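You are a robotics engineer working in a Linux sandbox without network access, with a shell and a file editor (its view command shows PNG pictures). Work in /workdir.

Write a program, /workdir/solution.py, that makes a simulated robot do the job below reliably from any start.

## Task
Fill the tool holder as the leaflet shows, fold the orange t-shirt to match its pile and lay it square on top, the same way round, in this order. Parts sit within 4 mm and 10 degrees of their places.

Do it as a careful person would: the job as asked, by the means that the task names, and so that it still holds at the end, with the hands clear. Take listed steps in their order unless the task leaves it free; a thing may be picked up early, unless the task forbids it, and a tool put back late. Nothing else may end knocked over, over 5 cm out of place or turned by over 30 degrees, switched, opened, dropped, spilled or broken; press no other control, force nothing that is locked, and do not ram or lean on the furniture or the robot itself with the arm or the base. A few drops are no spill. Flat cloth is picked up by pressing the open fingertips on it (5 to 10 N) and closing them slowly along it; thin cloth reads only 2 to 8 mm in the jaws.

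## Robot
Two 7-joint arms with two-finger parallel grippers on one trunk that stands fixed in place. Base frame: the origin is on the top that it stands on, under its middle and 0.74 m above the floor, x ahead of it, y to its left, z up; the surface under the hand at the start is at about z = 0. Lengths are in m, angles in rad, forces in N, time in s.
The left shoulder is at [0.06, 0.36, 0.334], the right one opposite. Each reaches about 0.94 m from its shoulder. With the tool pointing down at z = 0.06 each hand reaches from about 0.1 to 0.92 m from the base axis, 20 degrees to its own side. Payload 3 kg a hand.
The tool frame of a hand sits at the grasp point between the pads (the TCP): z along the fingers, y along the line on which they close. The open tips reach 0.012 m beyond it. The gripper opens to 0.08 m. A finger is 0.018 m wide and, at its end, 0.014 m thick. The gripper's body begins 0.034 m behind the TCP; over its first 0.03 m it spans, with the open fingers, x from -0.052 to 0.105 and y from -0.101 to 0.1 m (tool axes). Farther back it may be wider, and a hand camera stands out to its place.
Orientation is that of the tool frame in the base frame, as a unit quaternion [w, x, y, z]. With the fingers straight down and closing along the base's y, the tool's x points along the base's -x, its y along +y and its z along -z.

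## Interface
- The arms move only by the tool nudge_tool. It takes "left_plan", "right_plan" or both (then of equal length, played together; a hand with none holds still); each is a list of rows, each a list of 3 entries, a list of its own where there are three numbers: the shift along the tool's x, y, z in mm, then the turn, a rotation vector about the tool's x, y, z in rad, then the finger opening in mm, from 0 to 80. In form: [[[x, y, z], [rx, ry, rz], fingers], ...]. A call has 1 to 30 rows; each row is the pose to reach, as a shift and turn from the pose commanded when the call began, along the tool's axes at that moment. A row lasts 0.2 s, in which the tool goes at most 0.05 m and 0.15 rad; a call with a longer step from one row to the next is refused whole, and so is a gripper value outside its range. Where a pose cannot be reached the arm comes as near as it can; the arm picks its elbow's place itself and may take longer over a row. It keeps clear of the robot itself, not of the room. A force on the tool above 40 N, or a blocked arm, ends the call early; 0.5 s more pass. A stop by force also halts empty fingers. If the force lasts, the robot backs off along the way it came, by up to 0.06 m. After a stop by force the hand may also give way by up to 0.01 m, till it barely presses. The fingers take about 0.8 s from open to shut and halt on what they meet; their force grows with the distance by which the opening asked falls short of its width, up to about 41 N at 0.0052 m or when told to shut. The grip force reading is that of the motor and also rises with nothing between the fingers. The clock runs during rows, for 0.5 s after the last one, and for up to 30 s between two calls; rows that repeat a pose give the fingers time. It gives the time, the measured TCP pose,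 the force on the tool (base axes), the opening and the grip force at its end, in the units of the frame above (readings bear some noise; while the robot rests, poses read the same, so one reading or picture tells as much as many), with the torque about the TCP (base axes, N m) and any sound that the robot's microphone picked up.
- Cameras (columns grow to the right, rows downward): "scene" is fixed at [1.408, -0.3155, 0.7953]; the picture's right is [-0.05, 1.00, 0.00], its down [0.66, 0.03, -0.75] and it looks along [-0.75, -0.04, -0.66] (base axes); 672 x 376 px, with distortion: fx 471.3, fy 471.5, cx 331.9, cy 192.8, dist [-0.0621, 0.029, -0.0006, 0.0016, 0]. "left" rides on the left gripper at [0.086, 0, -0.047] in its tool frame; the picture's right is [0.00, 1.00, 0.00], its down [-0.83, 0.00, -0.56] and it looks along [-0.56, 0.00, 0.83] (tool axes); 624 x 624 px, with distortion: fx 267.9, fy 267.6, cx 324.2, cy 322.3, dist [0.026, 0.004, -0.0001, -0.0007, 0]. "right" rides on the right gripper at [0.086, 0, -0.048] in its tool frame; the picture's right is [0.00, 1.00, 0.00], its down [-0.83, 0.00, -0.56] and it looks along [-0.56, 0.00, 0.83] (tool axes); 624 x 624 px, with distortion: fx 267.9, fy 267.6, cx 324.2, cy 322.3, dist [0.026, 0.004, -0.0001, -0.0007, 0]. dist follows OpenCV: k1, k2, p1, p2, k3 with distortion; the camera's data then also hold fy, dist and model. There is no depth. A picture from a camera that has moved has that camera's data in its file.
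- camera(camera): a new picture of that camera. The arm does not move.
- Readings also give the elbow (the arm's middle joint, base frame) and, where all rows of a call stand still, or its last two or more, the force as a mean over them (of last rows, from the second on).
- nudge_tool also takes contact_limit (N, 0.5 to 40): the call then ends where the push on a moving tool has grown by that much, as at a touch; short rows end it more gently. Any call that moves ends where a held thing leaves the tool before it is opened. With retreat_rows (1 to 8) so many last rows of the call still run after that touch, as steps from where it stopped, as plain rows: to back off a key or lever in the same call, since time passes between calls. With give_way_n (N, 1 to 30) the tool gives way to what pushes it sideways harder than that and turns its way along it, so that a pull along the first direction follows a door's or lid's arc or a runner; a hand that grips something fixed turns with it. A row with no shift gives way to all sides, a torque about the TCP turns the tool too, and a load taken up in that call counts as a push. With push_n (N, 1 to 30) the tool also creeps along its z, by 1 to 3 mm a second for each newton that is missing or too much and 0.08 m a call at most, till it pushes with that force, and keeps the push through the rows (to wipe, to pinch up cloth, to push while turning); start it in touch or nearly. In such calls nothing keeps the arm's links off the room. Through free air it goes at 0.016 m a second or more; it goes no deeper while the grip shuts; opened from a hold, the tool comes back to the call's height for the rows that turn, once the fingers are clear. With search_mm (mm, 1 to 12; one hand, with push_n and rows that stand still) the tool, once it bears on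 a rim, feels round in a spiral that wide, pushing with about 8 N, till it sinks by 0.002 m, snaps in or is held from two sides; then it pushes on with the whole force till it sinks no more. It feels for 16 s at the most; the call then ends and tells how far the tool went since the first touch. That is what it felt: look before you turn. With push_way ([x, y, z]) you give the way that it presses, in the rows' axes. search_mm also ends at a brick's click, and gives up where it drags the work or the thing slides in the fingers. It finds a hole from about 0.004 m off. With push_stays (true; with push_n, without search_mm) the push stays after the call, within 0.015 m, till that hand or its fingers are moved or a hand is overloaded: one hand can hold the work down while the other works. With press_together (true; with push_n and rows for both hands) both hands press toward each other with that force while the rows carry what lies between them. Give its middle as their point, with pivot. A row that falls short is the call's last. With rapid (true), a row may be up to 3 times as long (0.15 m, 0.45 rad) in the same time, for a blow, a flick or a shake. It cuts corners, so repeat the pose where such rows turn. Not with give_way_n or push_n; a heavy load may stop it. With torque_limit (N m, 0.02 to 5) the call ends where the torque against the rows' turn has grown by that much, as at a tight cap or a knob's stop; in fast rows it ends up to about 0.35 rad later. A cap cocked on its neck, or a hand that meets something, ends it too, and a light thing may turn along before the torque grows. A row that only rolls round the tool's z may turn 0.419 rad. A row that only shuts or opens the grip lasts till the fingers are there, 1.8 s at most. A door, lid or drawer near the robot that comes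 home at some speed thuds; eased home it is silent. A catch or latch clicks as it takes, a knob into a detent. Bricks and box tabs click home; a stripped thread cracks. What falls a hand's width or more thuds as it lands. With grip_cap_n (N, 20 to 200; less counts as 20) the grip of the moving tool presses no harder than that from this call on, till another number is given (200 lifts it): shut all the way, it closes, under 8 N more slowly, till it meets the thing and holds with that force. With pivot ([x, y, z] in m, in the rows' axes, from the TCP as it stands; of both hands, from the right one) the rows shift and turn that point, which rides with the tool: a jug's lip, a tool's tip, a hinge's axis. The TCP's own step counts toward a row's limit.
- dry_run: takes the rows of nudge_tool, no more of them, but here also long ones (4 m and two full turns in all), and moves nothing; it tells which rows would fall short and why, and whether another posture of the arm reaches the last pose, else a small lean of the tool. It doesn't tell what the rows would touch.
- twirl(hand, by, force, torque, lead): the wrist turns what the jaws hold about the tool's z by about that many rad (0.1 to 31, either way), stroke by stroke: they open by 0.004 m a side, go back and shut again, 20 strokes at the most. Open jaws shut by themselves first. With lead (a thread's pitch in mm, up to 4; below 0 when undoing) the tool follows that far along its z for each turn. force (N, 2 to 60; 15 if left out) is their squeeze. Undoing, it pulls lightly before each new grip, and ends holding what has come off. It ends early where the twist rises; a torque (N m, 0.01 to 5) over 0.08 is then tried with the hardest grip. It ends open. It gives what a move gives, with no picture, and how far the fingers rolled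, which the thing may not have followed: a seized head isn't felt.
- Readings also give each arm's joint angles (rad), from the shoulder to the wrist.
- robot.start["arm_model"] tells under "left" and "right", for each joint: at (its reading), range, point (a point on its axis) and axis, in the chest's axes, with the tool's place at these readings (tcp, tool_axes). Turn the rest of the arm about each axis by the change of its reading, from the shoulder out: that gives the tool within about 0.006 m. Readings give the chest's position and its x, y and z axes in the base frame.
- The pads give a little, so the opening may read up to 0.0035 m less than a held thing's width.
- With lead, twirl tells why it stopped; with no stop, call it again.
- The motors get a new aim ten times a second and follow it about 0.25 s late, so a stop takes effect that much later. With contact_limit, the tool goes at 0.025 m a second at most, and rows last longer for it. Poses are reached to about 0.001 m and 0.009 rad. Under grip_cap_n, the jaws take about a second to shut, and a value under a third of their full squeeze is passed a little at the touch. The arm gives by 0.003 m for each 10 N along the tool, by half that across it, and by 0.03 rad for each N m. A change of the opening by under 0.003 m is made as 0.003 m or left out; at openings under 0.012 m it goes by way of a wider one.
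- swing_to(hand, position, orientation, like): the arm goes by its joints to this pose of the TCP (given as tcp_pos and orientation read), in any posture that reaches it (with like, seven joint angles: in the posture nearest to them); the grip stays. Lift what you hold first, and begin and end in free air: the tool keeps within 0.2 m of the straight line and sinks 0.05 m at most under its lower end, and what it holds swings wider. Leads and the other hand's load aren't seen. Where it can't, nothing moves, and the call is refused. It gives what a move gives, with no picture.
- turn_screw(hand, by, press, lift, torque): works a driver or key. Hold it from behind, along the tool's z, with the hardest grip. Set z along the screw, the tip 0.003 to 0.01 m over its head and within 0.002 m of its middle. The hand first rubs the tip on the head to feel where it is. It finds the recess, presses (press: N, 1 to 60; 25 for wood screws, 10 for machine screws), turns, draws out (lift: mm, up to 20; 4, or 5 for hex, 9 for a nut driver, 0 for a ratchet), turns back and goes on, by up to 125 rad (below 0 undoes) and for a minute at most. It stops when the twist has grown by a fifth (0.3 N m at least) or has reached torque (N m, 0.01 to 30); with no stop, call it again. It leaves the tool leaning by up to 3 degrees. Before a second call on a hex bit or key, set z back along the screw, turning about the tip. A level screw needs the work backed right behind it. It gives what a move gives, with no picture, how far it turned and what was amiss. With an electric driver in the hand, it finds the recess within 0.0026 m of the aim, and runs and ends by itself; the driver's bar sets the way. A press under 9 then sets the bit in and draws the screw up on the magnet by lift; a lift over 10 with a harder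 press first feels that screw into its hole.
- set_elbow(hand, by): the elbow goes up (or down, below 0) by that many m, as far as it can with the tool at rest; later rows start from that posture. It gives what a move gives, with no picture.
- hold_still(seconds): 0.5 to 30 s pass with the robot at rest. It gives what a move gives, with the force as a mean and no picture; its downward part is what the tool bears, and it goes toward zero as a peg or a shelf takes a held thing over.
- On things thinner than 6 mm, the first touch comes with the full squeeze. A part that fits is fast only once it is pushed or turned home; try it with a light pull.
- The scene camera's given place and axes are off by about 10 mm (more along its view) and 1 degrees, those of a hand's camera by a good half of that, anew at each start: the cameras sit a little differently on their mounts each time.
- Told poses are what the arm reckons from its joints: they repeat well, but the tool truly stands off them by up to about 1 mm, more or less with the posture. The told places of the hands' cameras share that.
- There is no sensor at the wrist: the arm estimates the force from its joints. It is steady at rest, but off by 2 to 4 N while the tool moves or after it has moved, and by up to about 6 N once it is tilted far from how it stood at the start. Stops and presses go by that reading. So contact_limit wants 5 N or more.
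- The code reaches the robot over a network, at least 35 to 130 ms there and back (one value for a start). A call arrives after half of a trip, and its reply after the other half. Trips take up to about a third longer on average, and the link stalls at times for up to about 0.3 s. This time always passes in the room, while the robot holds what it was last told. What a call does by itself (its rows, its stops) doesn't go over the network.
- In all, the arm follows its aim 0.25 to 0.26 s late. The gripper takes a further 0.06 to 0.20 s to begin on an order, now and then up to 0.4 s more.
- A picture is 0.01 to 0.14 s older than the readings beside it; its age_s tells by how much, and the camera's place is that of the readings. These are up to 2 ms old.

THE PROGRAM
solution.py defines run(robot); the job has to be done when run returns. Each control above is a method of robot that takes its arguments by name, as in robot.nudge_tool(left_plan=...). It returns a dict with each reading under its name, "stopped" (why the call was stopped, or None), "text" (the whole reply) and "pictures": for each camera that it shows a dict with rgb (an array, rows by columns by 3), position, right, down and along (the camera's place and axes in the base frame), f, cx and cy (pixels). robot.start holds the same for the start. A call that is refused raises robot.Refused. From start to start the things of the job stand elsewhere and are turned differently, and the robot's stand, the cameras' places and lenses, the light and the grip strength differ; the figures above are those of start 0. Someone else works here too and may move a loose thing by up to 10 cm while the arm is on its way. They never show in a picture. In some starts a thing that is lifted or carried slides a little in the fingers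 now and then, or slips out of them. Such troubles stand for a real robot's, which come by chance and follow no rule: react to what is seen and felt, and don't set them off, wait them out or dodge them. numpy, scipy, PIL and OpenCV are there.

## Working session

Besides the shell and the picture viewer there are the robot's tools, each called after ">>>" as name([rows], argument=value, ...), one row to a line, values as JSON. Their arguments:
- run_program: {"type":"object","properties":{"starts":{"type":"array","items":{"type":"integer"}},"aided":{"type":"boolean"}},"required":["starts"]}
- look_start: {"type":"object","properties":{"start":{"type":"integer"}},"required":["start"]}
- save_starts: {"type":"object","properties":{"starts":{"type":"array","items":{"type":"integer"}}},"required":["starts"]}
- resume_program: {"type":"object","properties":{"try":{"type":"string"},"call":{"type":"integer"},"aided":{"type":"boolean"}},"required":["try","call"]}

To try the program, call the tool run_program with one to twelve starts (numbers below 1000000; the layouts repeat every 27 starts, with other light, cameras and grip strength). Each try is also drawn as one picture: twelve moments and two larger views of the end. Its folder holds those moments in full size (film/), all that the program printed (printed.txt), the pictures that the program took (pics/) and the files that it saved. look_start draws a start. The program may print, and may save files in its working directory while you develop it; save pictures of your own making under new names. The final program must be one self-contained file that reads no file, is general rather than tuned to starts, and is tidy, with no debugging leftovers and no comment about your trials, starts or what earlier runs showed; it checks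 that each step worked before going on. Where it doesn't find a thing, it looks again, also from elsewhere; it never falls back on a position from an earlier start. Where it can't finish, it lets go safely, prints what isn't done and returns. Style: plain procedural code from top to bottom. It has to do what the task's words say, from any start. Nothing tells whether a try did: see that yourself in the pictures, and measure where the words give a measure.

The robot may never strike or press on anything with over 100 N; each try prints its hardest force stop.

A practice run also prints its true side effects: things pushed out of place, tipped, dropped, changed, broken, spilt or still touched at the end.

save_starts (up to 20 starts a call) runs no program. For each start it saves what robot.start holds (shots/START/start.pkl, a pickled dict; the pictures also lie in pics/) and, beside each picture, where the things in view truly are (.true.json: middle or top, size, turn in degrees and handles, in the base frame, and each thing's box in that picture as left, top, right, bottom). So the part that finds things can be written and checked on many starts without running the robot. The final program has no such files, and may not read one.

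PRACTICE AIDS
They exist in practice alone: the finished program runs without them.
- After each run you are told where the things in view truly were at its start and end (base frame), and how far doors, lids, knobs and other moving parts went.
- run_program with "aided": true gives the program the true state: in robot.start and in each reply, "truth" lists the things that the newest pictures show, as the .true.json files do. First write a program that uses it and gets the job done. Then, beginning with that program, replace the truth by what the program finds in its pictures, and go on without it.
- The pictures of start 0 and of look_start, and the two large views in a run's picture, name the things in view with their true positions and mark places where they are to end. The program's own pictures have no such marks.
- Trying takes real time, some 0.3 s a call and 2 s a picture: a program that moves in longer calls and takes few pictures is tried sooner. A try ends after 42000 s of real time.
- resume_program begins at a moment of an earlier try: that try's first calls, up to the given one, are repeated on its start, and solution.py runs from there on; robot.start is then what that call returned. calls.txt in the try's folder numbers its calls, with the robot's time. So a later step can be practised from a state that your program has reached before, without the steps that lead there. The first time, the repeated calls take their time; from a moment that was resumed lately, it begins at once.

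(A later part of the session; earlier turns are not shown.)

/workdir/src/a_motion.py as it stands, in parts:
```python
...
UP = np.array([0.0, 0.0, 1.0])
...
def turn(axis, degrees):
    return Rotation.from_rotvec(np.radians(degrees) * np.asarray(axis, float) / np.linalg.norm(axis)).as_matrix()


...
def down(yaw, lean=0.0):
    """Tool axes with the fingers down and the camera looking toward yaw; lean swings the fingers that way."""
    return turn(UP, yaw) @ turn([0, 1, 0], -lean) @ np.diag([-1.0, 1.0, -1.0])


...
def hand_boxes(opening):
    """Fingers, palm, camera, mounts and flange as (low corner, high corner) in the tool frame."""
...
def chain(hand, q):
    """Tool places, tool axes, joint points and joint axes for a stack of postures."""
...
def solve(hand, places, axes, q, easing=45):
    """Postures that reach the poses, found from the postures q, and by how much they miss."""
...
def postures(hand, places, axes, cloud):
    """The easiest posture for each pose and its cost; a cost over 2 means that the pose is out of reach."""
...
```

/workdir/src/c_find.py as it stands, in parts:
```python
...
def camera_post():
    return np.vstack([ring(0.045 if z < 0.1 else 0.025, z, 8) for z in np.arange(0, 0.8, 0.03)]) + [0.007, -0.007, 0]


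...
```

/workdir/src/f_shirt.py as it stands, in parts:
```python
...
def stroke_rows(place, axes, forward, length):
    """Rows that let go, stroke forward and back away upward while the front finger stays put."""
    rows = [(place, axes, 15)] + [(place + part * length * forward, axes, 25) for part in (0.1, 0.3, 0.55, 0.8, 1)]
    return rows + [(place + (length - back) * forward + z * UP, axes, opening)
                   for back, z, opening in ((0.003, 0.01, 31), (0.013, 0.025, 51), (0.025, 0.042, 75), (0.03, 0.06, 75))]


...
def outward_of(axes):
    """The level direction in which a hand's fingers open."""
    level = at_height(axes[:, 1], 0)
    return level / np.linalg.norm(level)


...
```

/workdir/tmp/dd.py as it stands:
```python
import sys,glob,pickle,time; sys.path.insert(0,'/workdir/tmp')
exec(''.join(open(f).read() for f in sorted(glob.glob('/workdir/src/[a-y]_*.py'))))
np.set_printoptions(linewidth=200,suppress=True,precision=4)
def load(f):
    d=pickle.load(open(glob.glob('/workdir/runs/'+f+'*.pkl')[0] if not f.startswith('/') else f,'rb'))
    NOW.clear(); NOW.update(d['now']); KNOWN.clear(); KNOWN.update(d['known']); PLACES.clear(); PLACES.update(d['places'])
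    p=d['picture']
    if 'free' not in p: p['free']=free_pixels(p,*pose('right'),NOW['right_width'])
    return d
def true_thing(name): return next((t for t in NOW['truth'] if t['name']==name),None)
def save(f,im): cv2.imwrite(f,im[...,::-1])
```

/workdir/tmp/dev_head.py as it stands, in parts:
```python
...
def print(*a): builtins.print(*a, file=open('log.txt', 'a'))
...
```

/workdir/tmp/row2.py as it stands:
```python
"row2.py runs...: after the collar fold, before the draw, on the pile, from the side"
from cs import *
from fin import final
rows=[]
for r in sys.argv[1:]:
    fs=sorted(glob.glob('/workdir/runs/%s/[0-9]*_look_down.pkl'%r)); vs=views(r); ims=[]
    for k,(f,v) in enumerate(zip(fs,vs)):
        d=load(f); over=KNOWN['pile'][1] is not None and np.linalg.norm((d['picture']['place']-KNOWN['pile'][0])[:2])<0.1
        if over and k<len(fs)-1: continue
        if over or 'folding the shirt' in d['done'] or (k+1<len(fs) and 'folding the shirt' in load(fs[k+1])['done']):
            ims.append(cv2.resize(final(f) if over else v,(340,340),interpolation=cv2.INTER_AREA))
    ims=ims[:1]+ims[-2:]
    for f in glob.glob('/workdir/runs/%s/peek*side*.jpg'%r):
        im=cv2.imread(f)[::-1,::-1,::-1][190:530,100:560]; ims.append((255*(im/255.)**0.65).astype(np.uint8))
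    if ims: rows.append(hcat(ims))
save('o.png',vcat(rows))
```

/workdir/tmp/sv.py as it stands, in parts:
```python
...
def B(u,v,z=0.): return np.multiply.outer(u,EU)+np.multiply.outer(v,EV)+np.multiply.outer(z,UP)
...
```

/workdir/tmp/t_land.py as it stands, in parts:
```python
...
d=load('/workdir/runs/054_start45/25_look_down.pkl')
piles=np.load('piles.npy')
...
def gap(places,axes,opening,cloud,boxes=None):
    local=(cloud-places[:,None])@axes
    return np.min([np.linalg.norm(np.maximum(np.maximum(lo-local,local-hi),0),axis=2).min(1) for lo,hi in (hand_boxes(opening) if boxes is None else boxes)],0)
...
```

```bash
cd /workdir; cat tmp/t_land.py; echo ----; cat tmp/sv.py; echo ----; cat tmp/cs.py; echo ---; cat tmp/fin.py; cat runs/056_start33/log.txt | tail -45; ls runs/056_start33 runs/056_start33/film
```

```text
from sv import *
d=load('/workdir/runs/054_start45/25_look_down.pkl')
piles=np.load('piles.npy')
sh=shoulder_of('left'); print(uv(sh))
axis=np.array([sh+z*UP for z in np.arange(0,0.34,0.005)])
def gap(places,axes,opening,cloud,boxes=None):
    local=(cloud-places[:,None])@axes
    return np.min([np.linalg.norm(np.maximum(np.maximum(lo-local,local-hi),0),axis=2).min(1) for lo,hi in (hand_boxes(opening) if boxes is None else boxes)],0)
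if __name__=='__main__':
  import re
  for l in open('/workdir/runs/051_start16/log.txt'):
    if l.startswith('pile'):
        k=int(l.split()[1]); u,v,yaw=piles[k]; yaw=yaw%180-90; m,sq=B(u,v),turn(UP,45+yaw); print('pile',k)
    if 'lean' in l:
        lean,roll=int(l.split()[1]),int(l.split()[3]); row=[]
        for y0,y in zip((0,15,30,45,60),re.findall(r'(-?\d+)[ *]\(',l)):
            y=int(y)/1000
            if 0<y<0.095:
                ax=sq@turn(UP,y0)@turn([1,0,0],roll)@down(0,lean)
                row.append('%3d'%(1000*gap(np.array([m+sq@[-0.075,y+0.005,0.078]]),ax[None],30,axis)[0]))
            else: row.append('  .')
        print('  ',lean,roll,*row)
----
from dd import *
EU=np.array([1,1,0])/2**.5; EV=np.array([-1,1,0])/2**.5
def B(u,v,z=0.): return np.multiply.outer(u,EU)+np.multiply.outer(v,EV)+np.multiply.outer(z,UP)
def uv(p): p=np.asarray(p); return np.stack([p[...,:2]@EU[:2],p[...,:2]@EV[:2]],-1)
def oldpic(f):
    r=pickle.load(open(glob.glob('/workdir/runs/'+f+'*.pkl')[0],'rb')); p=list(r['pictures'].values())[0]
    p.setdefault('fy',p['f']); return mounted(p,np.zeros(6))
def top(p,u0,u1,v0,v1,z=0.01,res=0.001,lines=True):
    "columns = u, rows = -v"
    g=grid(np.arange(u0,u1,res),np.arange(v1,v0,-res)); im=sample(p['rgb'],project(p,B(g[...,0],g[...,1],z+0*g[...,0]))).copy()
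    if lines:
        for u in np.arange(np.ceil(u0*10)/10,u1,0.1):
            x=int((u-u0)/res); im[::6,x]=255; cv2.putText(im,'%.1f'%u,(x+2,12),0,0.4,(255,255,0))
        for v in np.arange(np.ceil(v0*10)/10,v1,0.1):
            y=min(int((v1-v)/res),len(im)-1); im[y,::6]=255; cv2.putText(im,'%.1f'%v,(2,y-2),0,0.4,(255,255,0))
    return im
def hcat(ims):
    h=max(i.shape[0] for i in ims); return np.hstack([np.pad(i,((0,h-i.shape[0]),(0,4),(0,0))) for i in ims])
def vcat(ims):
    h=max(i.shape[1] for i in ims); return np.vstack([np.pad(i,((0,4),(0,h-i.shape[1]),(0,0))) for i in ims])
----
"sheet of the look_down photos of a run: cs.py 038_start2 [first]"
from sv import *
def views(run,first=0,res=0.0014):
    ims=[]
    for f in sorted(glob.glob('/workdir/runs/%s/[0-9]*_look_down.pkl'%run))[first:]:
        d=load(f); p=d['picture']; c=uv(p['place']); flat=abs(c[1]+0.4)<0.17 and any(np.ptp(uv(o)[:,0])>0.4 for o,w in orange_patches(p,0.003) if w)
        z=0.004 if flat else 0.02 if c[1]<-0.2 else 0.045
        a,b=(0.3,0.3) if flat else (0.17,0.17)
        r=res if flat else res*0.17/0.3
        im=top(p,c[0]-a,c[0]+a,c[1]-b,c[1]+b,z,r); im=(255*(im/255.)**0.75).astype(np.uint8)
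        cv2.putText(im,f.split('/')[-1][:2],(5,im.shape[0]-8),0,0.6,(0,255,0),2); ims.append(im)
    return ims
if __name__=='__main__':
    ims=views(sys.argv[1],int(sys.argv[2]) if len(sys.argv)>2 else 0)
    if len(sys.argv)>3: ims+=[cv2.resize(cv2.imread(f)[...,::-1],(429,429)) for f in sorted(glob.glob('/workdir/runs/%s/peek*%s*.jpg'%(sys.argv[1],sys.argv[3].strip('.'))))]
    save('/workdir/tmp/o.png',vcat([hcat(ims[k:k+3]) for k in range(0,len(ims),3)]))
---
"final photo(s) over the pile's outline: fin.py run [index ...]"
from sv import *
def final(f,z=0.058,res=0.0007,half=0.16):
    d=load(f); p=d['picture']; m,ax,size=KNOWN['pile']
    g=grid(np.arange(-half,half,res),np.arange(half,-half,-res))
    im=sample(p['rgb'],project(p,m+at_height(g,z)@ax.T)).copy()
    l=im.astype(np.float32); lum=cv2.GaussianBlur(l[...,0],(0,0),40); im=np.clip(l*(170/(lum+25))[...,None]**0.8,0,255).astype(np.uint8)
    for e,c in ((0,(0,255,0)),(0.025,(255,255,0))):
        a=((half-size/2-e)/res).astype(int); b=((half+size/2+e)/res).astype(int)
        im[a[1],a[0]:b[0]:3]=c; im[b[1],a[0]:b[0]:3]=c; im[a[1]:b[1]:3,a[0]]=c; im[a[1]:b[1]:3,b[0]]=c
    cv2.putText(im,f.split('/')[-2]+' '+f.split('/')[-1][:2],(5,im.shape[0]-8),0,0.5,(0,255,0),1)
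    return im
if __name__=='__main__':
    ims=[final(sorted(glob.glob('/workdir/runs/%s/[0-9]*_look_down.pkl'%r))[-1]) for r in sys.argv[1:]]
    save('/workdir/tmp/o.png',vcat([hcat(ims[k:k+3]) for k in range(0,len(ims),3)]))
VAR 6 {'bow': 0.7, 'push': {}}
   26 look_down None 437.2 None
shirt [-0.026 -0.43 ] 0.25 [-0.   -0.28] [0.499 0.28 ]
   pinched 450.6 | l [ 0.457 -0.276  0.014] F[-3.4, 1.6, 4.5] w0.0051 | r [ 0.103 -0.174  0.016] F[-0.3, 1.8, 3.9] w0.0025
   over 454.0 | l [ 0.458 -0.375  0.022] F[-2.8, -2.2, 1.1] w0.005 | r [ 0.103 -0.462  0.025] F[0.0, -0.6, 3.1] w0.0025
   stroke {'left': 0.045, 'right': 0.045}
   27 look_down None 466.2 None
shirt [-0.023 -0.358] 0.25 [-0.001 -0.278] [0.499 0.106]
STATE b 466.2
   pinched 480.9 | l [ 0.458 -0.509  0.014] F[-0.1, -2.7, 3.6] w0.0045 | r [ 0.109 -0.611  0.016] F[2.9, -0.4, 3.2] w0.0025
   over 484.3 | l [ 0.457 -0.407  0.023] F[-1.2, -2.4, 0.7] w0.0043 | r [ 0.106 -0.326  0.031] F[0.2, -1.0, 0.6] w0.0025
   stroke {'left': 0.045, 'right': 0.045}
   28 look_down None 494.5 None
shirt [-0.021 -0.362] 0.75 [-0.    -0.107] [0.502 0.106]
STATE c 494.5
   stop 501.5 nudge_tool {'contact_limit': 6} stopped in row 6 (right hand): the force on the tool changed by as much as  [ 0.493 -0.013  0.017]
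   pressed 501.5 | l [0.672 0.105 0.249] F[-0.2, -0.7, 0.2] w0.0745 | r [ 0.339 -0.358  0.017] F[1.7, 0.7, 4.3] w0.0796
   slid 502.7 | l [0.672 0.105 0.249] F[-0.2, -0.6, 0.3] w0.0745 | r [ 0.365 -0.358  0.017] F[-0.9, -1.2, 4.5] w0.0798
   29 look_down None 507.5 None
shirt [ 0.005 -0.364] 1.25 [-0.    -0.107] [0.497 0.105]
STATE d 507.5
   pinched 525.7 | l [ 0.048 -0.28   0.017] F[-2.2, -1.8, 3.7] w0.0025 | r [ 0.052 -0.449  0.017] F[-0.5, -4.1, 6.5] w0.0065
   over 530.6 | l [ 0.464 -0.267  0.035] F[2.0, -1.9, 0.6] w0.0024 | r [ 0.469 -0.443  0.033] F[-0.8, -0.4, -0.1] w0.0039
   stroke {'left': 0.03, 'right': 0.03}
   30 look_down None 542.2 None
shirt [ 0.502 -0.361] -179.0 [-0.002 -0.109] [0.24  0.103]
STATE e 542.2
   31 look_down None 546.8 None
pile [ 0.222 -0.001] 8.999999999999993 [0.235 0.209]
   stop 553.7 nudge_tool {'contact_limit': 6} stopped in row 7 (right hand): the force on the tool changed by as much as  [0.525 0.016 0.022]
   pressed 553.7 | l [0.672 0.106 0.25 ] F[-1.9, -1.4, -1.3] w0.0748 | r [ 0.383 -0.36   0.022] F[-1.0, -0.5, 3.9] w0.08
   slid 561.9 | l [0.672 0.106 0.25 ] F[-1.9, -1.5, -1.3] w0.0748 | r [ 0.274 -0.328  0.022] F[0.7, -0.3, 3.7] w0.08
   32 look_down None 569.4 None
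shirt [ 0.151 -0.347] 9.25 [-0.002 -0.103] [0.24  0.106]
STATE f 569.4
   pinched 583.0 | l [ 0.341 -0.255  0.022] F[-2.2, 1.3, 1.3] w0.0073 | r [ 0.185 -0.281  0.021] F[-2.1, 1.7, 4.6] w0.0079
   landing 0.0
   on 588.8 | l [0.289 0.069 0.075] F[0.7, -1.4, -0.6] w0.0072 | r [0.132 0.043 0.075] F[2.3, 0.0, 0.1] w0.0073
   stroke {'left': 0.04}
   stroke {'right': 0.04}
   out 599.6 | l [ 0.421 -0.062  0.185] F[-0.8, -1.7, -1.6] w0.0755 | r [ 0.176 -0.041  0.185] F[-0.1, 0.3, -0.6] w0.075
STATE g 599.6
   33 look_down None 608.8 None
   on pile 0.69 [-0.009  0.015  0.   ] -5 [0.238 0.208] 0.03
Stopped: the shirt does not lie square on the pile. Not done: laying it on the pile.
runs/056_start33:
00_find_holder.pkl
01_find_holder.pkl
02_find_holder.pkl
03_find_holder.pkl
04_look_round.pkl
05_pick_up.pkl
06_look_round.pkl
07_look_round.pkl
08_look_round.pkl
09_look_round.pkl
10_pick_up.pkl
11_look_round.pkl
12_pick_up.pkl
13_look_round.pkl
14_pick_up.pkl
15_look_round.pkl
16_pick_up.pkl
17_look_round.pkl
18_pick_up.pkl
19_look_round.pkl
20_pick_up.pkl
21_look_round.pkl
22_pick_up.pkl
23_look_round.pkl
24_find_shirts.pkl
25_look_down.pkl
26_look_down.pkl
27_look_down.pkl
28_look_down.pkl
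29_look_down.pkl
30_look_down.pkl
31_look_down.pkl
32_look_down.pkl
33_look_down.pkl
calls.txt
film
film.png
log.txt
peek_30_over_left.jpg
peek_30_over_right.jpg
peek_30_shut_left.jpg
peek_30_shut_right.jpg
peek_33_on_left.jpg
peek_33_on_right.jpg
peek_33_shut_left.jpg
peek_33_shut_right.jpg
peek_34_side_right.jpg
pics
printed.txt
solution.py
state_b.pkl
state_c.pkl
state_d.pkl
state_e.pkl
state_f.pkl
state_g.pkl

runs/056_start33/film:
00_0s.png
01_25s.png
02_53s.png
03_94s.png
04_121s.png
05_159s.png
06_199s.png
07_250s.png
08_308s.png
09_403s.png
10_501s.png
11_617s.png
```

```bash
cd /workdir/tmp; python3 row2.py 056_start39 056_start33 056_start32 056_start27; ls -la o.png
```

```text
-rw-r--r-- 1 agent agent 2715148 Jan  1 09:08 o.png
```

View /workdir/tmp/o.png

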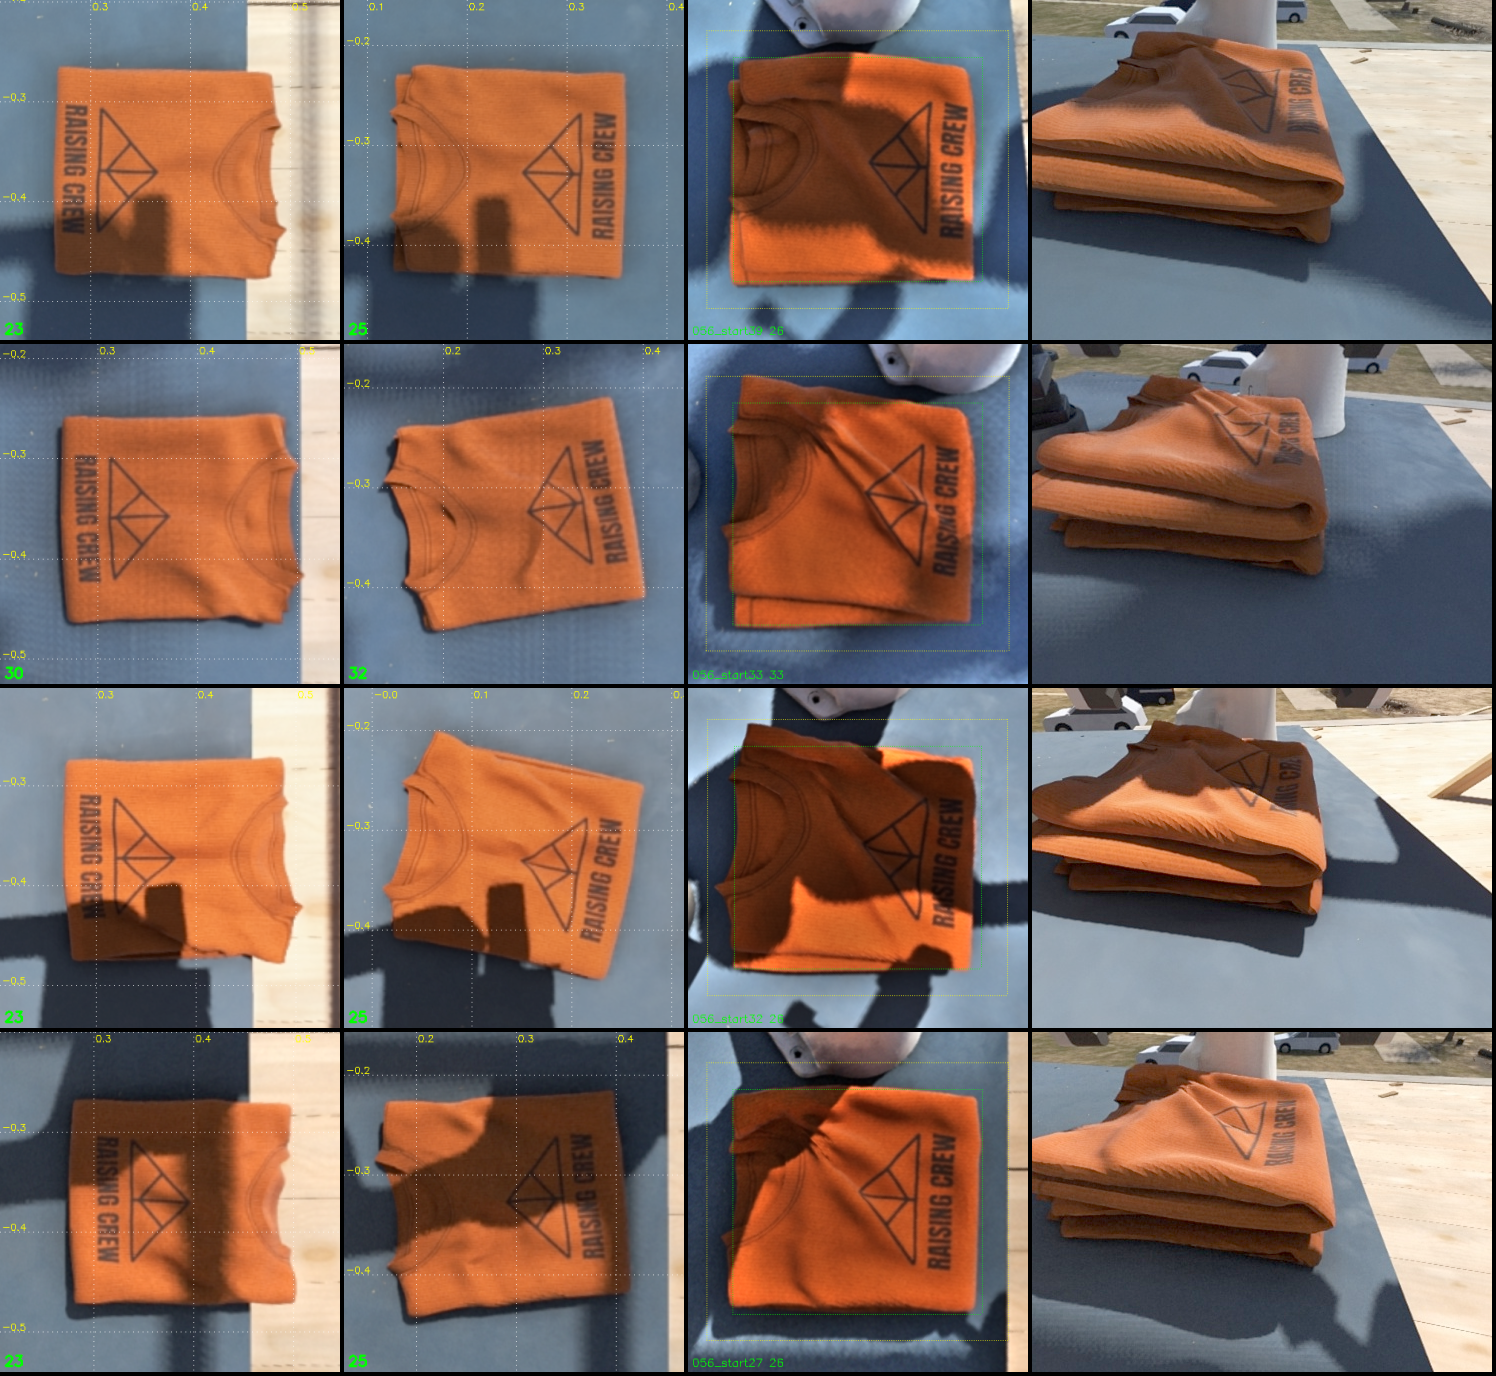

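```bash
cd /workdir/tmp; cat dd.py; cat > t_land4.py <<'E'
from t_land import *
def surface(opening):
    return np.vstack([np.array(np.meshgrid(*[np.linspace(a,b,2+int((b-a)/0.015)) for a,b in zip(lo,hi)])).reshape(3,-1).T for lo,hi in hand_boxes(opening)])
post=np.array([[0.007,-0.007,z] for z in np.arange(0.1,0.5,0.005)])
left=turn(UP,20)@turn([0,1,0],15)@down(-90,-45)
S=surface(0)
for k in (18,11,4,5,0,12,1,7,17,2,6,9,10,21,16,25):
    u,v,yaw=piles[k]; yaw=yaw%180-90; m,sq=B(u,v),turn(UP,45+yaw)
    base=(sh-m)@sq; po=(np.array([0.007,-0.007,0])-m)@sq
    print('pile',k,'base',base[:2],'post',po[:2])
    L=S@(sq@left).T+m+sq@[0.082,0.062,0.075]
    for roll in (0,10,20):
      row=[]
      for yw in (10,20,30):
        for lean in (-8,0,8):
            ax=sq@turn(UP,yw)@turn([1,0,0],roll)@down(0,lean); p=m+sq@[-0.078,0.059,0.075]; o=outward_of(ax)
            ok=-1
            for ln in np.arange(0,0.041,0.005):
                rows=stroke_rows(p,ax,o,ln)
                if min(gap(r[0][None],r[1][None],r[2],axis)[0] for r in rows)>=0.097: ok=ln
            rows=stroke_rows(p,ax,o,max(ok,0))
            pg=min(gap(r[0][None],r[1][None],r[2],post)[0] for r in rows)-0.025
            hg=gap(p[None],ax[None],0,L)[0]
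            row.append('%3d/%3d/%2d'%(1000*ok if ok>=0 else -1,1000*pg,1000*hg))
        row.append('|')
      print('   roll',roll,*row)
E
python3 t_land4.py
```

```text
import sys,glob,pickle,time; sys.path.insert(0,'/workdir/tmp')
exec(''.join(open(f).read() for f in sorted(glob.glob('/workdir/src/[a-y]_*.py'))))
np.set_printoptions(linewidth=200,suppress=True,precision=4)
def load(f):
    d=pickle.load(open(glob.glob('/workdir/runs/'+f+'*.pkl')[0] if not f.startswith('/') else f,'rb'))
    NOW.clear(); NOW.update(d['now']); KNOWN.clear(); KNOWN.update(d['known']); PLACES.clear(); PLACES.update(d['places'])
    p=d['picture']
    if 'free' not in p: p['free']=free_pixels(p,*pose('right'),NOW['right_width'])
    return d
def true_thing(name): return next((t for t in NOW['truth'] if t['name']==name),None)
def save(f,im): cv2.imwrite(f,im[...,::-1])
[0.297  0.2121]
pile 18 base [-0.0059  0.2146] post [-0.209  -0.0956]
   roll 0  -1/ 74/30  -1/ 71/34  -1/ 66/40 |  -1/ 65/28  10/ 67/34  35/ 76/39 |  -1/ 64/12  25/ 69/17  40/ 62/22 |
   roll 10  -1/ 64/19  -1/ 58/26  -1/ 53/34 |  -1/ 61/19  30/ 71/30  40/ 66/34 |  15/ 66/ 9  40/ 64/17  40/ 56/24 |
   roll 20  -1/ 52/ 9  -1/ 47/20   5/ 49/30 |  10/ 60/ 6  40/ 61/18  40/ 57/26 |  30/ 69/ 5  40/ 59/13  40/ 50/25 |
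pile 11 base [-0.0135  0.2087] post [-0.2429 -0.0826]
   roll 0  -1/ 80/30  -1/ 76/34  -1/ 68/40 |  -1/ 79/28  -1/ 73/34   0/ 63/39 |  -1/ 84/12   0/ 78/17  25/ 69/22 |
   roll 10  -1/ 75/19  -1/ 67/26  -1/ 60/34 |  -1/ 77/19  -1/ 69/30   5/ 60/34 |  -1/ 84/ 9  20/ 78/17  35/ 68/24 |
   roll 20  -1/ 70/ 9  -1/ 60/20  -1/ 53/30 |  -1/ 75/ 6   0/ 68/18  15/ 60/26 |  10/ 84/ 5  35/ 78/13  40/ 67/25 |
pile 4 base [-0.0207  0.2314] post [-0.2184 -0.0823]
   roll 0  -1/ 66/30  -1/ 62/34  -1/ 56/40 |  -1/ 61/28   5/ 58/34  30/ 66/39 |  -1/ 63/12  35/ 65/17  40/ 55/22 |
   roll 10  -1/ 59/19  -1/ 51/26  -1/ 46/34 |   0/ 57/19  15/ 55/30  40/ 57/34 |  15/ 64/ 9  40/ 60/17  40/ 50/24 |
   roll 20  -1/ 50/ 9   0/ 41/20   5/ 41/30 |  10/ 58/ 6  25/ 53/18  40/ 50/26 |  40/ 65/ 5  40/ 57/13  40/ 47/25 |
pile 5 base [0.0076 0.2312] post [-0.2218 -0.0602]
   roll 0  -1/ 50/30  25/ 64/34  40/ 62/40 |  10/ 52/28  40/ 56/34  40/ 47/39 |   5/ 55/12  40/ 50/17  40/ 40/22 |
   roll 10  10/ 51/19  30/ 56/26  40/ 52/34 |  40/ 56/19  40/ 48/30  40/ 40/34 |  40/ 55/ 9  40/ 49/17  40/ 38/24 |
   roll 20  30/ 53/ 9  40/ 46/20  40/ 43/30 |  40/ 53/ 6  40/ 43/18  40/ 35/26 |  40/ 55/ 5  40/ 49/13  40/ 38/25 |
pile 0 base [0.0014 0.2065] post [-0.2956 -0.0156]
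   roll 0  -1/ 98/30  -1/ 92/34  -1/ 81/40 |  -1/101/28   5/ 94/34  30/ 83/39 |  -1/100/12  30/ 90/17  40/ 79/22 |
   roll 10  -1/ 98/19  -1/ 92/26  -1/ 81/34 |  -1/101/19  25/ 94/30  40/ 83/34 |   5/101/ 9  35/ 90/17  40/ 79/24 |
   roll 20  -1/ 98/ 9  -1/ 92/20   5/ 81/30 |  10/101/ 6  40/ 94/18  40/ 83/26 |  25/ 98/ 5  40/ 90/13  40/ 80/25 |
pile 12 base [0.0037 0.2097] post [-0.2728 -0.0374]
   roll 0  -1/ 80/30  -1/ 74/34  -1/ 64/40 |  -1/ 87/28  15/ 81/34  40/ 70/39 |  -1/ 88/12  40/ 81/17  40/ 70/22 |
   roll 10  -1/ 79/19  -1/ 73/26   5/ 63/34 |  -1/ 87/19  35/ 81/30  40/ 70/34 |  10/ 88/ 9  40/ 81/17  40/ 70/24 |
   roll 20  -1/ 79/ 9   0/ 73/20  15/ 62/30 |  20/ 87/ 6  40/ 81/18  40/ 70/26 |  35/ 88/ 5  40/ 81/13  40/ 70/25 |
pile 1 base [0.0208 0.2321] post [-0.2236 -0.0468]
   roll 0   0/ 42/30  40/ 57/34  40/ 50/40 |  15/ 46/28  40/ 46/34  40/ 37/39 |  25/ 50/12  40/ 44/17  40/ 33/22 |
   roll 10  30/ 54/19  40/ 46/26  40/ 40/34 |  40/ 48/19  40/ 41/30  40/ 31/34 |  40/ 50/ 9  40/ 43/17  40/ 32/24 |
   roll 20  40/ 46/ 9  40/ 37/20  40/ 32/30 |  40/ 46/ 6  40/ 38/18  40/ 28/26 |  40/ 50/ 5  40/ 43/13  40/ 32/25 |
pile 7 base [0.0234 0.2243] post [-0.2258 -0.0504]
   roll 0  -1/ 46/30  40/ 61/34  40/ 54/40 |  10/ 49/28  40/ 51/34  40/ 41/39 |  10/ 53/12  40/ 47/17  40/ 36/22 |
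   roll 10  25/ 55/19  40/ 50/26  40/ 45/34 |  40/ 52/19  40/ 44/30  40/ 35/34 |  40/ 53/ 9  40/ 47/17  40/ 36/24 |
   roll 20  40/ 50/ 9  40/ 41/20  40/ 36/30 |  40/ 50/ 6  40/ 41/18  40/ 31/26 |  40/ 53/ 5  40/ 47/13  40/ 36/25 |
pile 17 base [-0.0408  0.2485] post [-0.2439 -0.0617]
   roll 0  -1/ 67/30  -1/ 61/34  -1/ 52/40 |  -1/ 69/28   5/ 63/34  10/ 54/39 |  -1/ 75/12  40/ 69/17  40/ 58/22 |
   roll 10  -1/ 63/19   0/ 55/26   5/ 48/34 |   5/ 68/19  10/ 62/30  20/ 53/34 |  20/ 75/ 9  40/ 69/17  40/ 58/24 |
   roll 20   5/ 62/ 9  10/ 53/20  15/ 48/30 |  15/ 68/ 6  20/ 62/18  30/ 53/26 |  40/ 75/ 5  40/ 69/13  40/ 58/25 |
pile 2 base [0.0456 0.2176] post [-0.231  -0.0294]
   roll 0  20/ 46/30  40/ 47/34  40/ 38/40 |  25/ 45/28  40/ 40/34  40/ 30/39 |  40/ 47/12  40/ 41/17  40/ 30/22 |
   roll 10  40/ 47/19  40/ 38/26  40/ 31/34 |  40/ 45/19  40/ 38/30  40/ 28/34 |  40/ 47/ 9  40/ 41/17  40/ 30/24 |
   roll 20  40/ 43/ 9  40/ 33/20  40/ 25/30 |  40/ 45/ 6  40/ 38/18  40/ 27/26 |  40/ 47/ 5  40/ 41/13  40/ 30/25 |
pile 6 base [0.0944 0.2012] post [-0.2242  0.0115]
   roll 0  40/ 23/30  40/ 17/34  40/  6/40 |  40/ 24/28  40/ 18/34  40/  7/39 |  40/ 21/12  40/ 15/17  40/  4/22 |
   roll 10  40/ 23/19  40/ 17/26  40/  6/34 |  40/ 24/19  40/ 18/30  40/  7/34 |  40/ 21/ 9  40/ 15/17  40/  4/24 |
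   roll 20  40/ 23/ 9  40/ 17/20  40/  6/30 |  40/ 24/ 6  40/ 18/18  40/  7/26 |  40/ 21/ 5  40/ 15/13  40/  4/25 |
pile 9 base [0.1348 0.2025] post [-0.2095  0.0649]
   roll 0  40/  0/30  40/ -6/34  40/-17/40 |  40/ -7/28  40/-13/34  40/-24/39 |  40/ -7/12  40/ -9/17  40/ -9/22 |
   roll 10  40/  0/19  40/ -6/26  40/-17/34 |  40/ -6/19  40/-13/30  40/-19/34 |  40/  1/ 9  40/ -2/17  40/ -5/24 |
   roll 20  40/  0/ 9  40/ -6/20  40/-17/30 |  40/ -2/ 6  40/-10/18  40/-16/26 |  40/ 10/ 5  40/  4/13  40/ -1/25 |
pile 10 base [0.1069 0.2136] post [-0.2212  0.0408]
   roll 0  40/ 15/30  40/  9/34  40/ -1/40 |  40/ 11/28  40/  5/34  40/ -5/39 |  40/  4/12  40/ -1/17  40/-12/22 |
   roll 10  40/ 15/19  40/  9/26  40/ -1/34 |  40/ 11/19  40/  5/30  40/ -5/34 |  40/  5/ 9  40/  0/17  40/ -7/24 |
   roll 20  40/ 15/ 9  40/  9/20  40/ -1/30 |  40/ 11/ 6  40/  5/18  40/ -5/26 |  40/  9/ 5  40/  2/13  40/ -3/25 |
pile 21 base [0.0363 0.2592] post [-0.2223 -0.0066]
   roll 0  40/ 30/30  40/ 24/34  40/ 15/40 |  40/ 29/28  40/ 23/34  40/ 12/39 |  40/ 28/12  40/ 22/17  40/ 11/22 |
   roll 10  40/ 27/19  40/ 19/26  40/  9/34 |  40/ 29/19  40/ 23/30  40/ 12/34 |  40/ 28/ 9  40/ 22/17  40/ 11/24 |
   roll 20  40/ 25/ 9  40/ 18/20  40/  7/30 |  40/ 29/ 6  40/ 23/18  40/ 12/26 |  40/ 28/ 5  40/ 22/13  40/ 11/25 |
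pile 16 base [0.1367 0.208 ] post [-0.2164  0.0947]
   roll 0  40/  1/30  40/ -4/34  40/-14/40 |  40/  4/28  40/  2/34  40/  0/39 |  40/ 20/12  40/ 20/17  40/  2/22 |
   roll 10  40/  4/19  40/ -2/26  40/ -7/34 |  40/ 12/19  40/  8/30  40/  5/34 |  40/ 29/ 9  40/ 26/17  40/ 24/24 |
   roll 20  40/  9/ 9  40/  1/20  40/ -4/30 |  40/ 21/ 6  40/ 14/18  40/  8/26 |  40/ 38/ 5  40/ 33/13  40/ 28/25 |
pile 25 base [0.0146 0.2967] post [-0.2899  0.0851]
   roll 0  40/ 75/30  40/ 69/34  40/ 58/40 |  40/ 71/28  40/ 65/34  40/ 55/39 |  40/ 74/12  40/ 70/17  40/ 63/22 |
   roll 10  40/ 76/19  40/ 70/26  40/ 60/34 |  40/ 75/19  40/ 68/30  40/ 63/34 |  40/ 81/ 9  40/ 75/17  40/ 70/24 |
   roll 20  40/ 78/ 9  40/ 71/20  40/ 64/30 |  40/ 80/ 6  40/ 72/18  40/ 66/26 |  40/ 88/ 5  40/ 80/13  40/ 74/25 |
```

View /workdir/runs/056_start33/film/11_617s.png

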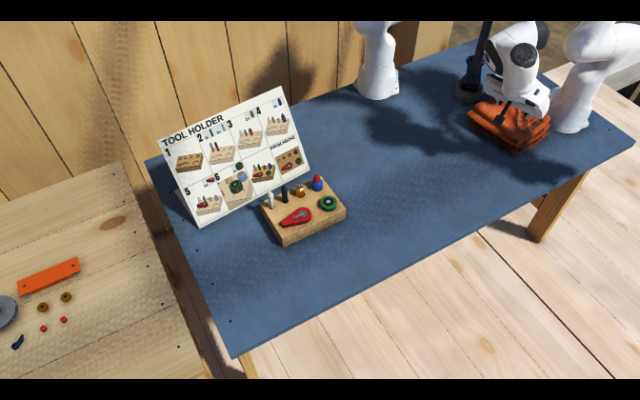

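```bash
cd /workdir; tail -25 runs/056_start33/calls.txt | cut -c1-260; grep -n "landing_ways\|turns = " runs/053_start16/solution.py | head; grep -n -i "stop\| on \|stroke" runs/053_start16/log.txt | tail; cat tmp/arm.py | head -40
```

```text
370 583.0 s nudge_tool
371 583.1 s camera
372 583.3 s camera
373 583.4 s dry_run
374 588.8 s nudge_tool
375 588.9 s camera
376 589.0 s camera
377 589.1 s dry_run
378 591.9 s nudge_tool
379 593.9 s nudge_tool
380 595.5 s nudge_tool
381 595.6 s dry_run
382 598.2 s nudge_tool
383 599.6 s nudge_tool
384 600.6 s nudge_tool
385 603.1 s swing_to
386 604.7 s nudge_tool
387 608.0 s swing_to
388 608.8 s nudge_tool
389 609.2 s camera
390 612.5 s swing_to
391 615.4 s swing_to
392 616.2 s nudge_tool
393 616.3 s camera
394 617.3 s nudge_tool
248:        places, turns = chain(hand, way)[:2]
1273:    turns = [square @ turn(UP, yaw) @ turn([1, 0, 0], roll) @ down(0, lean)
3:   on 502.8 | l [0.285 0.046 0.074] F[3.7, 6.4, 0.1] w0.0091 | r [ 0.154 -0.005  0.075] F[1.5, -5.5, 2.2] w0.0066
4:   stroke {'left': 0.04, 'right': 0.04}
8:   on pile 0.8 [0.01  0.002 0.   ] -1 [0.236 0.204] 0.018
import numpy as np, cv2, sys
sys.path.insert(0,'/workdir/tmp')
from lib0 import ARM, CHEST, rot, down, B, EU, EV, UP
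from scipy.spatial.transform import Rotation as Rot

def chain(hand, q):
    """Tool place, tool axes, joint points and joint axes for a stack of postures."""
    m = ARM[hand]
    R, t, points, axes = np.tile(np.eye(3), (len(q), 1, 1)), np.tile(CHEST, (len(q), 1)), [], []
    for p, a, d in zip(np.array(m['point']), np.array(m['axis']), (q - m['at']).T):
        a = a / np.linalg.norm(a)
        points.append(R @ p + t)
        axes.append(R @ a)
        R = R @ Rot.from_rotvec(d[:, None] * a).as_matrix()
        t = points[-1] - R @ p
    return R @ np.array(m['tcp']) + t, R @ np.array(m['tool_axes']).T, np.stack(points, 1), np.stack(axes, 1)

def limits(hand):
    lo, hi = np.array(ARM[hand]['range']).T
    lo[3] = 0.45
    return lo, hi

def strain(hand, q):
    lo, hi = limits(hand)
    room = np.minimum(q - lo, hi - q)
    return (np.maximum(0.4 - room, 0) ** 2).sum(-1) * 10 + 0.15 * q[..., 2] ** 2 + 0.02 * q[..., 4] ** 2

def solve(hand, p, R, q, rounds=60):
    lo, hi = limits(hand)
    for k in range(rounds):
        P, Q, points, axes = chain(hand, q)
        e = np.c_[p - P, 0.3 * Rot.from_matrix(R @ Q.transpose(0, 2, 1)).as_rotvec()]
        J = np.concatenate([np.cross(axes, P[:, None] - points), 0.3 * axes], 2)
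        ease = np.stack([strain(hand, q - d) - strain(hand, q + d) for d in np.eye(7) * 0.01], 1) * 4 * (k < rounds - 12)
        free = np.clip(np.minimum(q - lo, hi - q) / 0.15, 0.02, 1)
        W = J * free[..., None]
        ease *= free
        dq = ease + (W @ np.linalg.solve(J.transpose(0, 2, 1) @ W + 2e-4 * np.eye(6), (e - (ease[:, None] @ J)[:, 0])[..., None]))[..., 0]
        q = np.clip(q + dq * np.minimum(1, 0.3 / (abs(dq).max(1, keepdims=True) + 1e-9)), lo + 0.02, hi - 0.02)
    return q, np.linalg.norm(e, axis=1)
```

```bash
cd /workdir/tmp; cat > t_land5.py <<'E'
from t_land import *
def surface(opening):
    return np.vstack([np.array(np.meshgrid(*[np.linspace(a,b,2+int((b-a)/0.015)) for a,b in zip(lo,hi)])).reshape(3,-1).T for lo,hi in hand_boxes(opening)])
post=np.array([[0.007,-0.007,z] for z in np.arange(0.1,0.8,0.005)])
def fore(q):
    tips,tool,points,hinges=chain('right',q[None]); e,w=points[0,3],points[0,5]
    pts=np.vstack([np.linspace(e,w,20),w+hinges[0,5]*0.06,w-hinges[0,5]*0.06,points[0,6],tips[0]-0.21*tool[0,:,2]])
    dd=np.linalg.norm(pts[:,None]-post,axis=2).min(1); return dd.min(),dd.argmin()
for k in (18,11,4,5,0,12,1,7,17,2,6,9,10,21,16,25):
    u,v,yaw=piles[k]; yaw=yaw%180-90; m,sq=B(u,v),turn(UP,45+yaw)
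    p0=m+sq@[-0.078,0.059-0.33,0.03]; q0=postures('right',p0[None],(sq@down(8,-8))[None],camera_post())[0]
    row=[]
    for yw,roll,lean in ((20,20,-1),(10,5,5),(8,0,-8),(8,10,16),(16,10,16),(16,20,8),(16,20,16),(24,20,8)):
        ax=sq@turn(UP,yw)@turn([1,0,0],roll)@down(0,lean); p=m+sq@[-0.078,0.059,0.075]+0.035*outward_of(ax)
        q,miss=solve('right',p[None],ax[None],q0,20); f=fore(q[0]); row.append('%4d(%2d)'%(1000*f[0],f[1]))
    print(k,*row, q0[0].round(2), chain('right',q)[2][0,3].round(2))
E
python3 t_land5.py; cd ..; grep -n "" runs/051_start16/log.txt | head -20
```

```text
[0.297  0.2121]
18   21(11)   47(11)   35( 9)   59(13)   57(21)   45(12)   62(21)   40(12) [ 2.46  0.54 -1.08  2.82  1.35  0.59 -0.48] [-0.07 -0.16  0.56]
11   17( 9)   17(10)    3( 8)   35(12)   31(12)    6(10)   22(10)    4(10) [ 1.88  0.35 -0.71  2.75  0.91  0.38 -0.36] [ 0.   -0.14  0.57]
4   11(11)   38(11)   26( 9)   50(13)   51(13)   33(12)   53(21)   27(12) [ 2.44  0.57 -1.1   2.83  1.37  0.61 -0.53] [-0.06 -0.16  0.56]
5    8(11)   35(12)   27(10)   41(21)   35(21)   30(12)   47(21)   23(12) [ 2.32  0.57 -1.07  2.78  1.29  0.61 -0.63] [-0.05 -0.16  0.57]
0  102(11)   67(10)   77( 8)   49(12)   57(12)   83(13)   69(14)   90(13) [ 0.96  0.38 -0.09  2.5   0.07  0.4  -0.11] [ 0.12 -0.15  0.57]
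12   89(12)   57(10)   70( 8)   33(12)   41(12)   68(13)   51(14)   75(13) [ 0.99  0.32 -0.08  2.64  0.11  0.33 -0.04] [ 0.12 -0.15  0.58]
1    7(12)   33(13)   25(10)   31(21)   27(21)   26(13)   41(21)   20(13) [ 2.25  0.57 -1.04  2.76  1.24  0.59 -0.68] [-0.05 -0.17  0.57]
7    7(11)   36(12)   27(10)   35(21)   32(21)   28(12)   44(21)   21(12) [ 2.23  0.56 -1.02  2.74  1.21  0.58 -0.67] [-0.05 -0.16  0.57]
17   10(10)   23(11)   12( 9)   37(13)   36(13)   14(11)   33(12)    8(11) [ 2.29  0.57 -1.07  2.79  1.3   0.61 -0.6 ] [-0.05 -0.15  0.56]
2   21(12)   11(13)    1(10)   30(21)   24(21)    5(12)   18(12)    8(13) [ 1.72  0.36 -0.66  2.72  0.76  0.37 -0.5 ] [ 0.02 -0.16  0.59]
6   59(15)   37(15)   46(12)    7(18)    8(18)   33(17)   11(18)   39(17) [ 0.95  0.32 -0.09  2.64  0.02  0.32 -0.18] [ 0.11 -0.17  0.6 ]
9   66(17)   20(20)   52(14)   26(19)   31(19)   37(19)   17(19)   45(19) [ 0.89  0.37 -0.09  2.52 -0.05  0.38 -0.34] [ 0.12 -0.19  0.61]
10   67(16)   34(20)   54(13)   10(19)   20(19)   38(18)   15(19)   46(18) [ 0.9   0.34 -0.09  2.6  -0.02  0.34 -0.25] [ 0.12 -0.18  0.6 ]
21   13(13)   16(14)   11(11)    5(21)    2(21)    8(14)   20(21)    2(14) [ 2.13  0.56 -1.03  2.75  1.21  0.57 -0.81] [-0.03 -0.18  0.59]
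16   76(20)   15(20)   62(20)   17(20)   13(20)   59(20)   40(19)   61(20) [ 0.86  0.43 -0.09  2.41 -0.07  0.43 -0.42] [ 0.12 -0.2   0.61]
25  138(20)   85(20)  120(11)   56(20)   58(20)  112(20)   92(20)  117(20) [ 0.75  0.4  -0.09  2.47 -0.02  0.41 -0.28] [ 0.15 -0.19  0.6 ]
1:True [0.813, 0.133, -0.019, 2.642, 0.024, 0.368, -0.239]
2:True [0.679, 0.49, -0.087, 1.998, 0.112, 1.265, 0.049]
3:pile 18 0.229 0.008 -20
4:   lean -10 roll  5  -1 (11)  40 (12)  60 (16)  60 (20)  60 (13)
5:   lean   5 roll  5  -1 (-5)  -1 (-2)  -1 ( 5)  -1 (14)  -1 (12)
6:   lean -10 roll 20  40 ( 7)  50 (13)  -1*(22)  -1*(29) 100 (27)
7:   lean   5 roll 20  30 (-3)  70 ( 1)  -1 ( 7)  80 (16)  80 (19)
8:pile 11 0.256 0.007 -15
9:   lean -10 roll  5  -1 (38)  30 (32)  60 (37)  50 (40)  40 (37)
10:   lean   5 roll  5  20 (12)  40 (15)  70 (21)  -1 (26)  -1 (29)
11:   lean -10 roll 20  -1 (29)  -1 (36)  -1*(37)  -1*(47)  -1*(49)
12:   lean   5 roll 20  40 (12)  60 (16)  -1 (22)  70 (27)  70 (40)
13:pile 4 0.233 -0.011 -21
14:   lean -10 roll  5 100 (15)  50 (17)  70 (19)  60 (31)  60 (20)
15:   lean   5 roll  5  40 ( 3)  60 ( 6)  90 (12)  90 (15)  90 (18)
16:   lean -10 roll 20  50 (15)  60 (19)  80*(24)  80*(31)  70 (32)
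17:   lean   5 roll 20  60 ( 2)  70 ( 8) 100 (11) 100 (18)  90 (27)
18:pile 0 0.296 0.006 0
19:   lean -10 roll  5 100 (64)  40 (57)  60 (58)  50 (65)  50 (61)
20:   lean   5 roll  5  30 (63)  60 (54)  70 (57)  70 (65)  70 (60)
```

```bash
cd /workdir/tmp; python3 - <<'E'
import cv2,glob,numpy as np
ims=[cv2.imread(f) for f in ['/workdir/runs/056_start33/peek_33_on_left.jpg','/workdir/runs/056_start33/peek_33_on_right.jpg','/workdir/runs/056_start33/peek_33_shut_right.jpg','/workdir/runs/056_start39/peek_26_on_left.jpg','/workdir/runs/056_start39/peek_26_on_right.jpg','/workdir/runs/056_start39/peek_26_shut_right.jpg']]
print([i is not None for i in ims])
ims=[cv2.resize((255*(i/255.)**0.7).astype(np.uint8),(500,500)) for i in ims]
cv2.imwrite('o.png',np.vstack([np.hstack(ims[:3]),np.hstack(ims[3:])]))
E
```

```text
[True, True, True, True, True, True]
```

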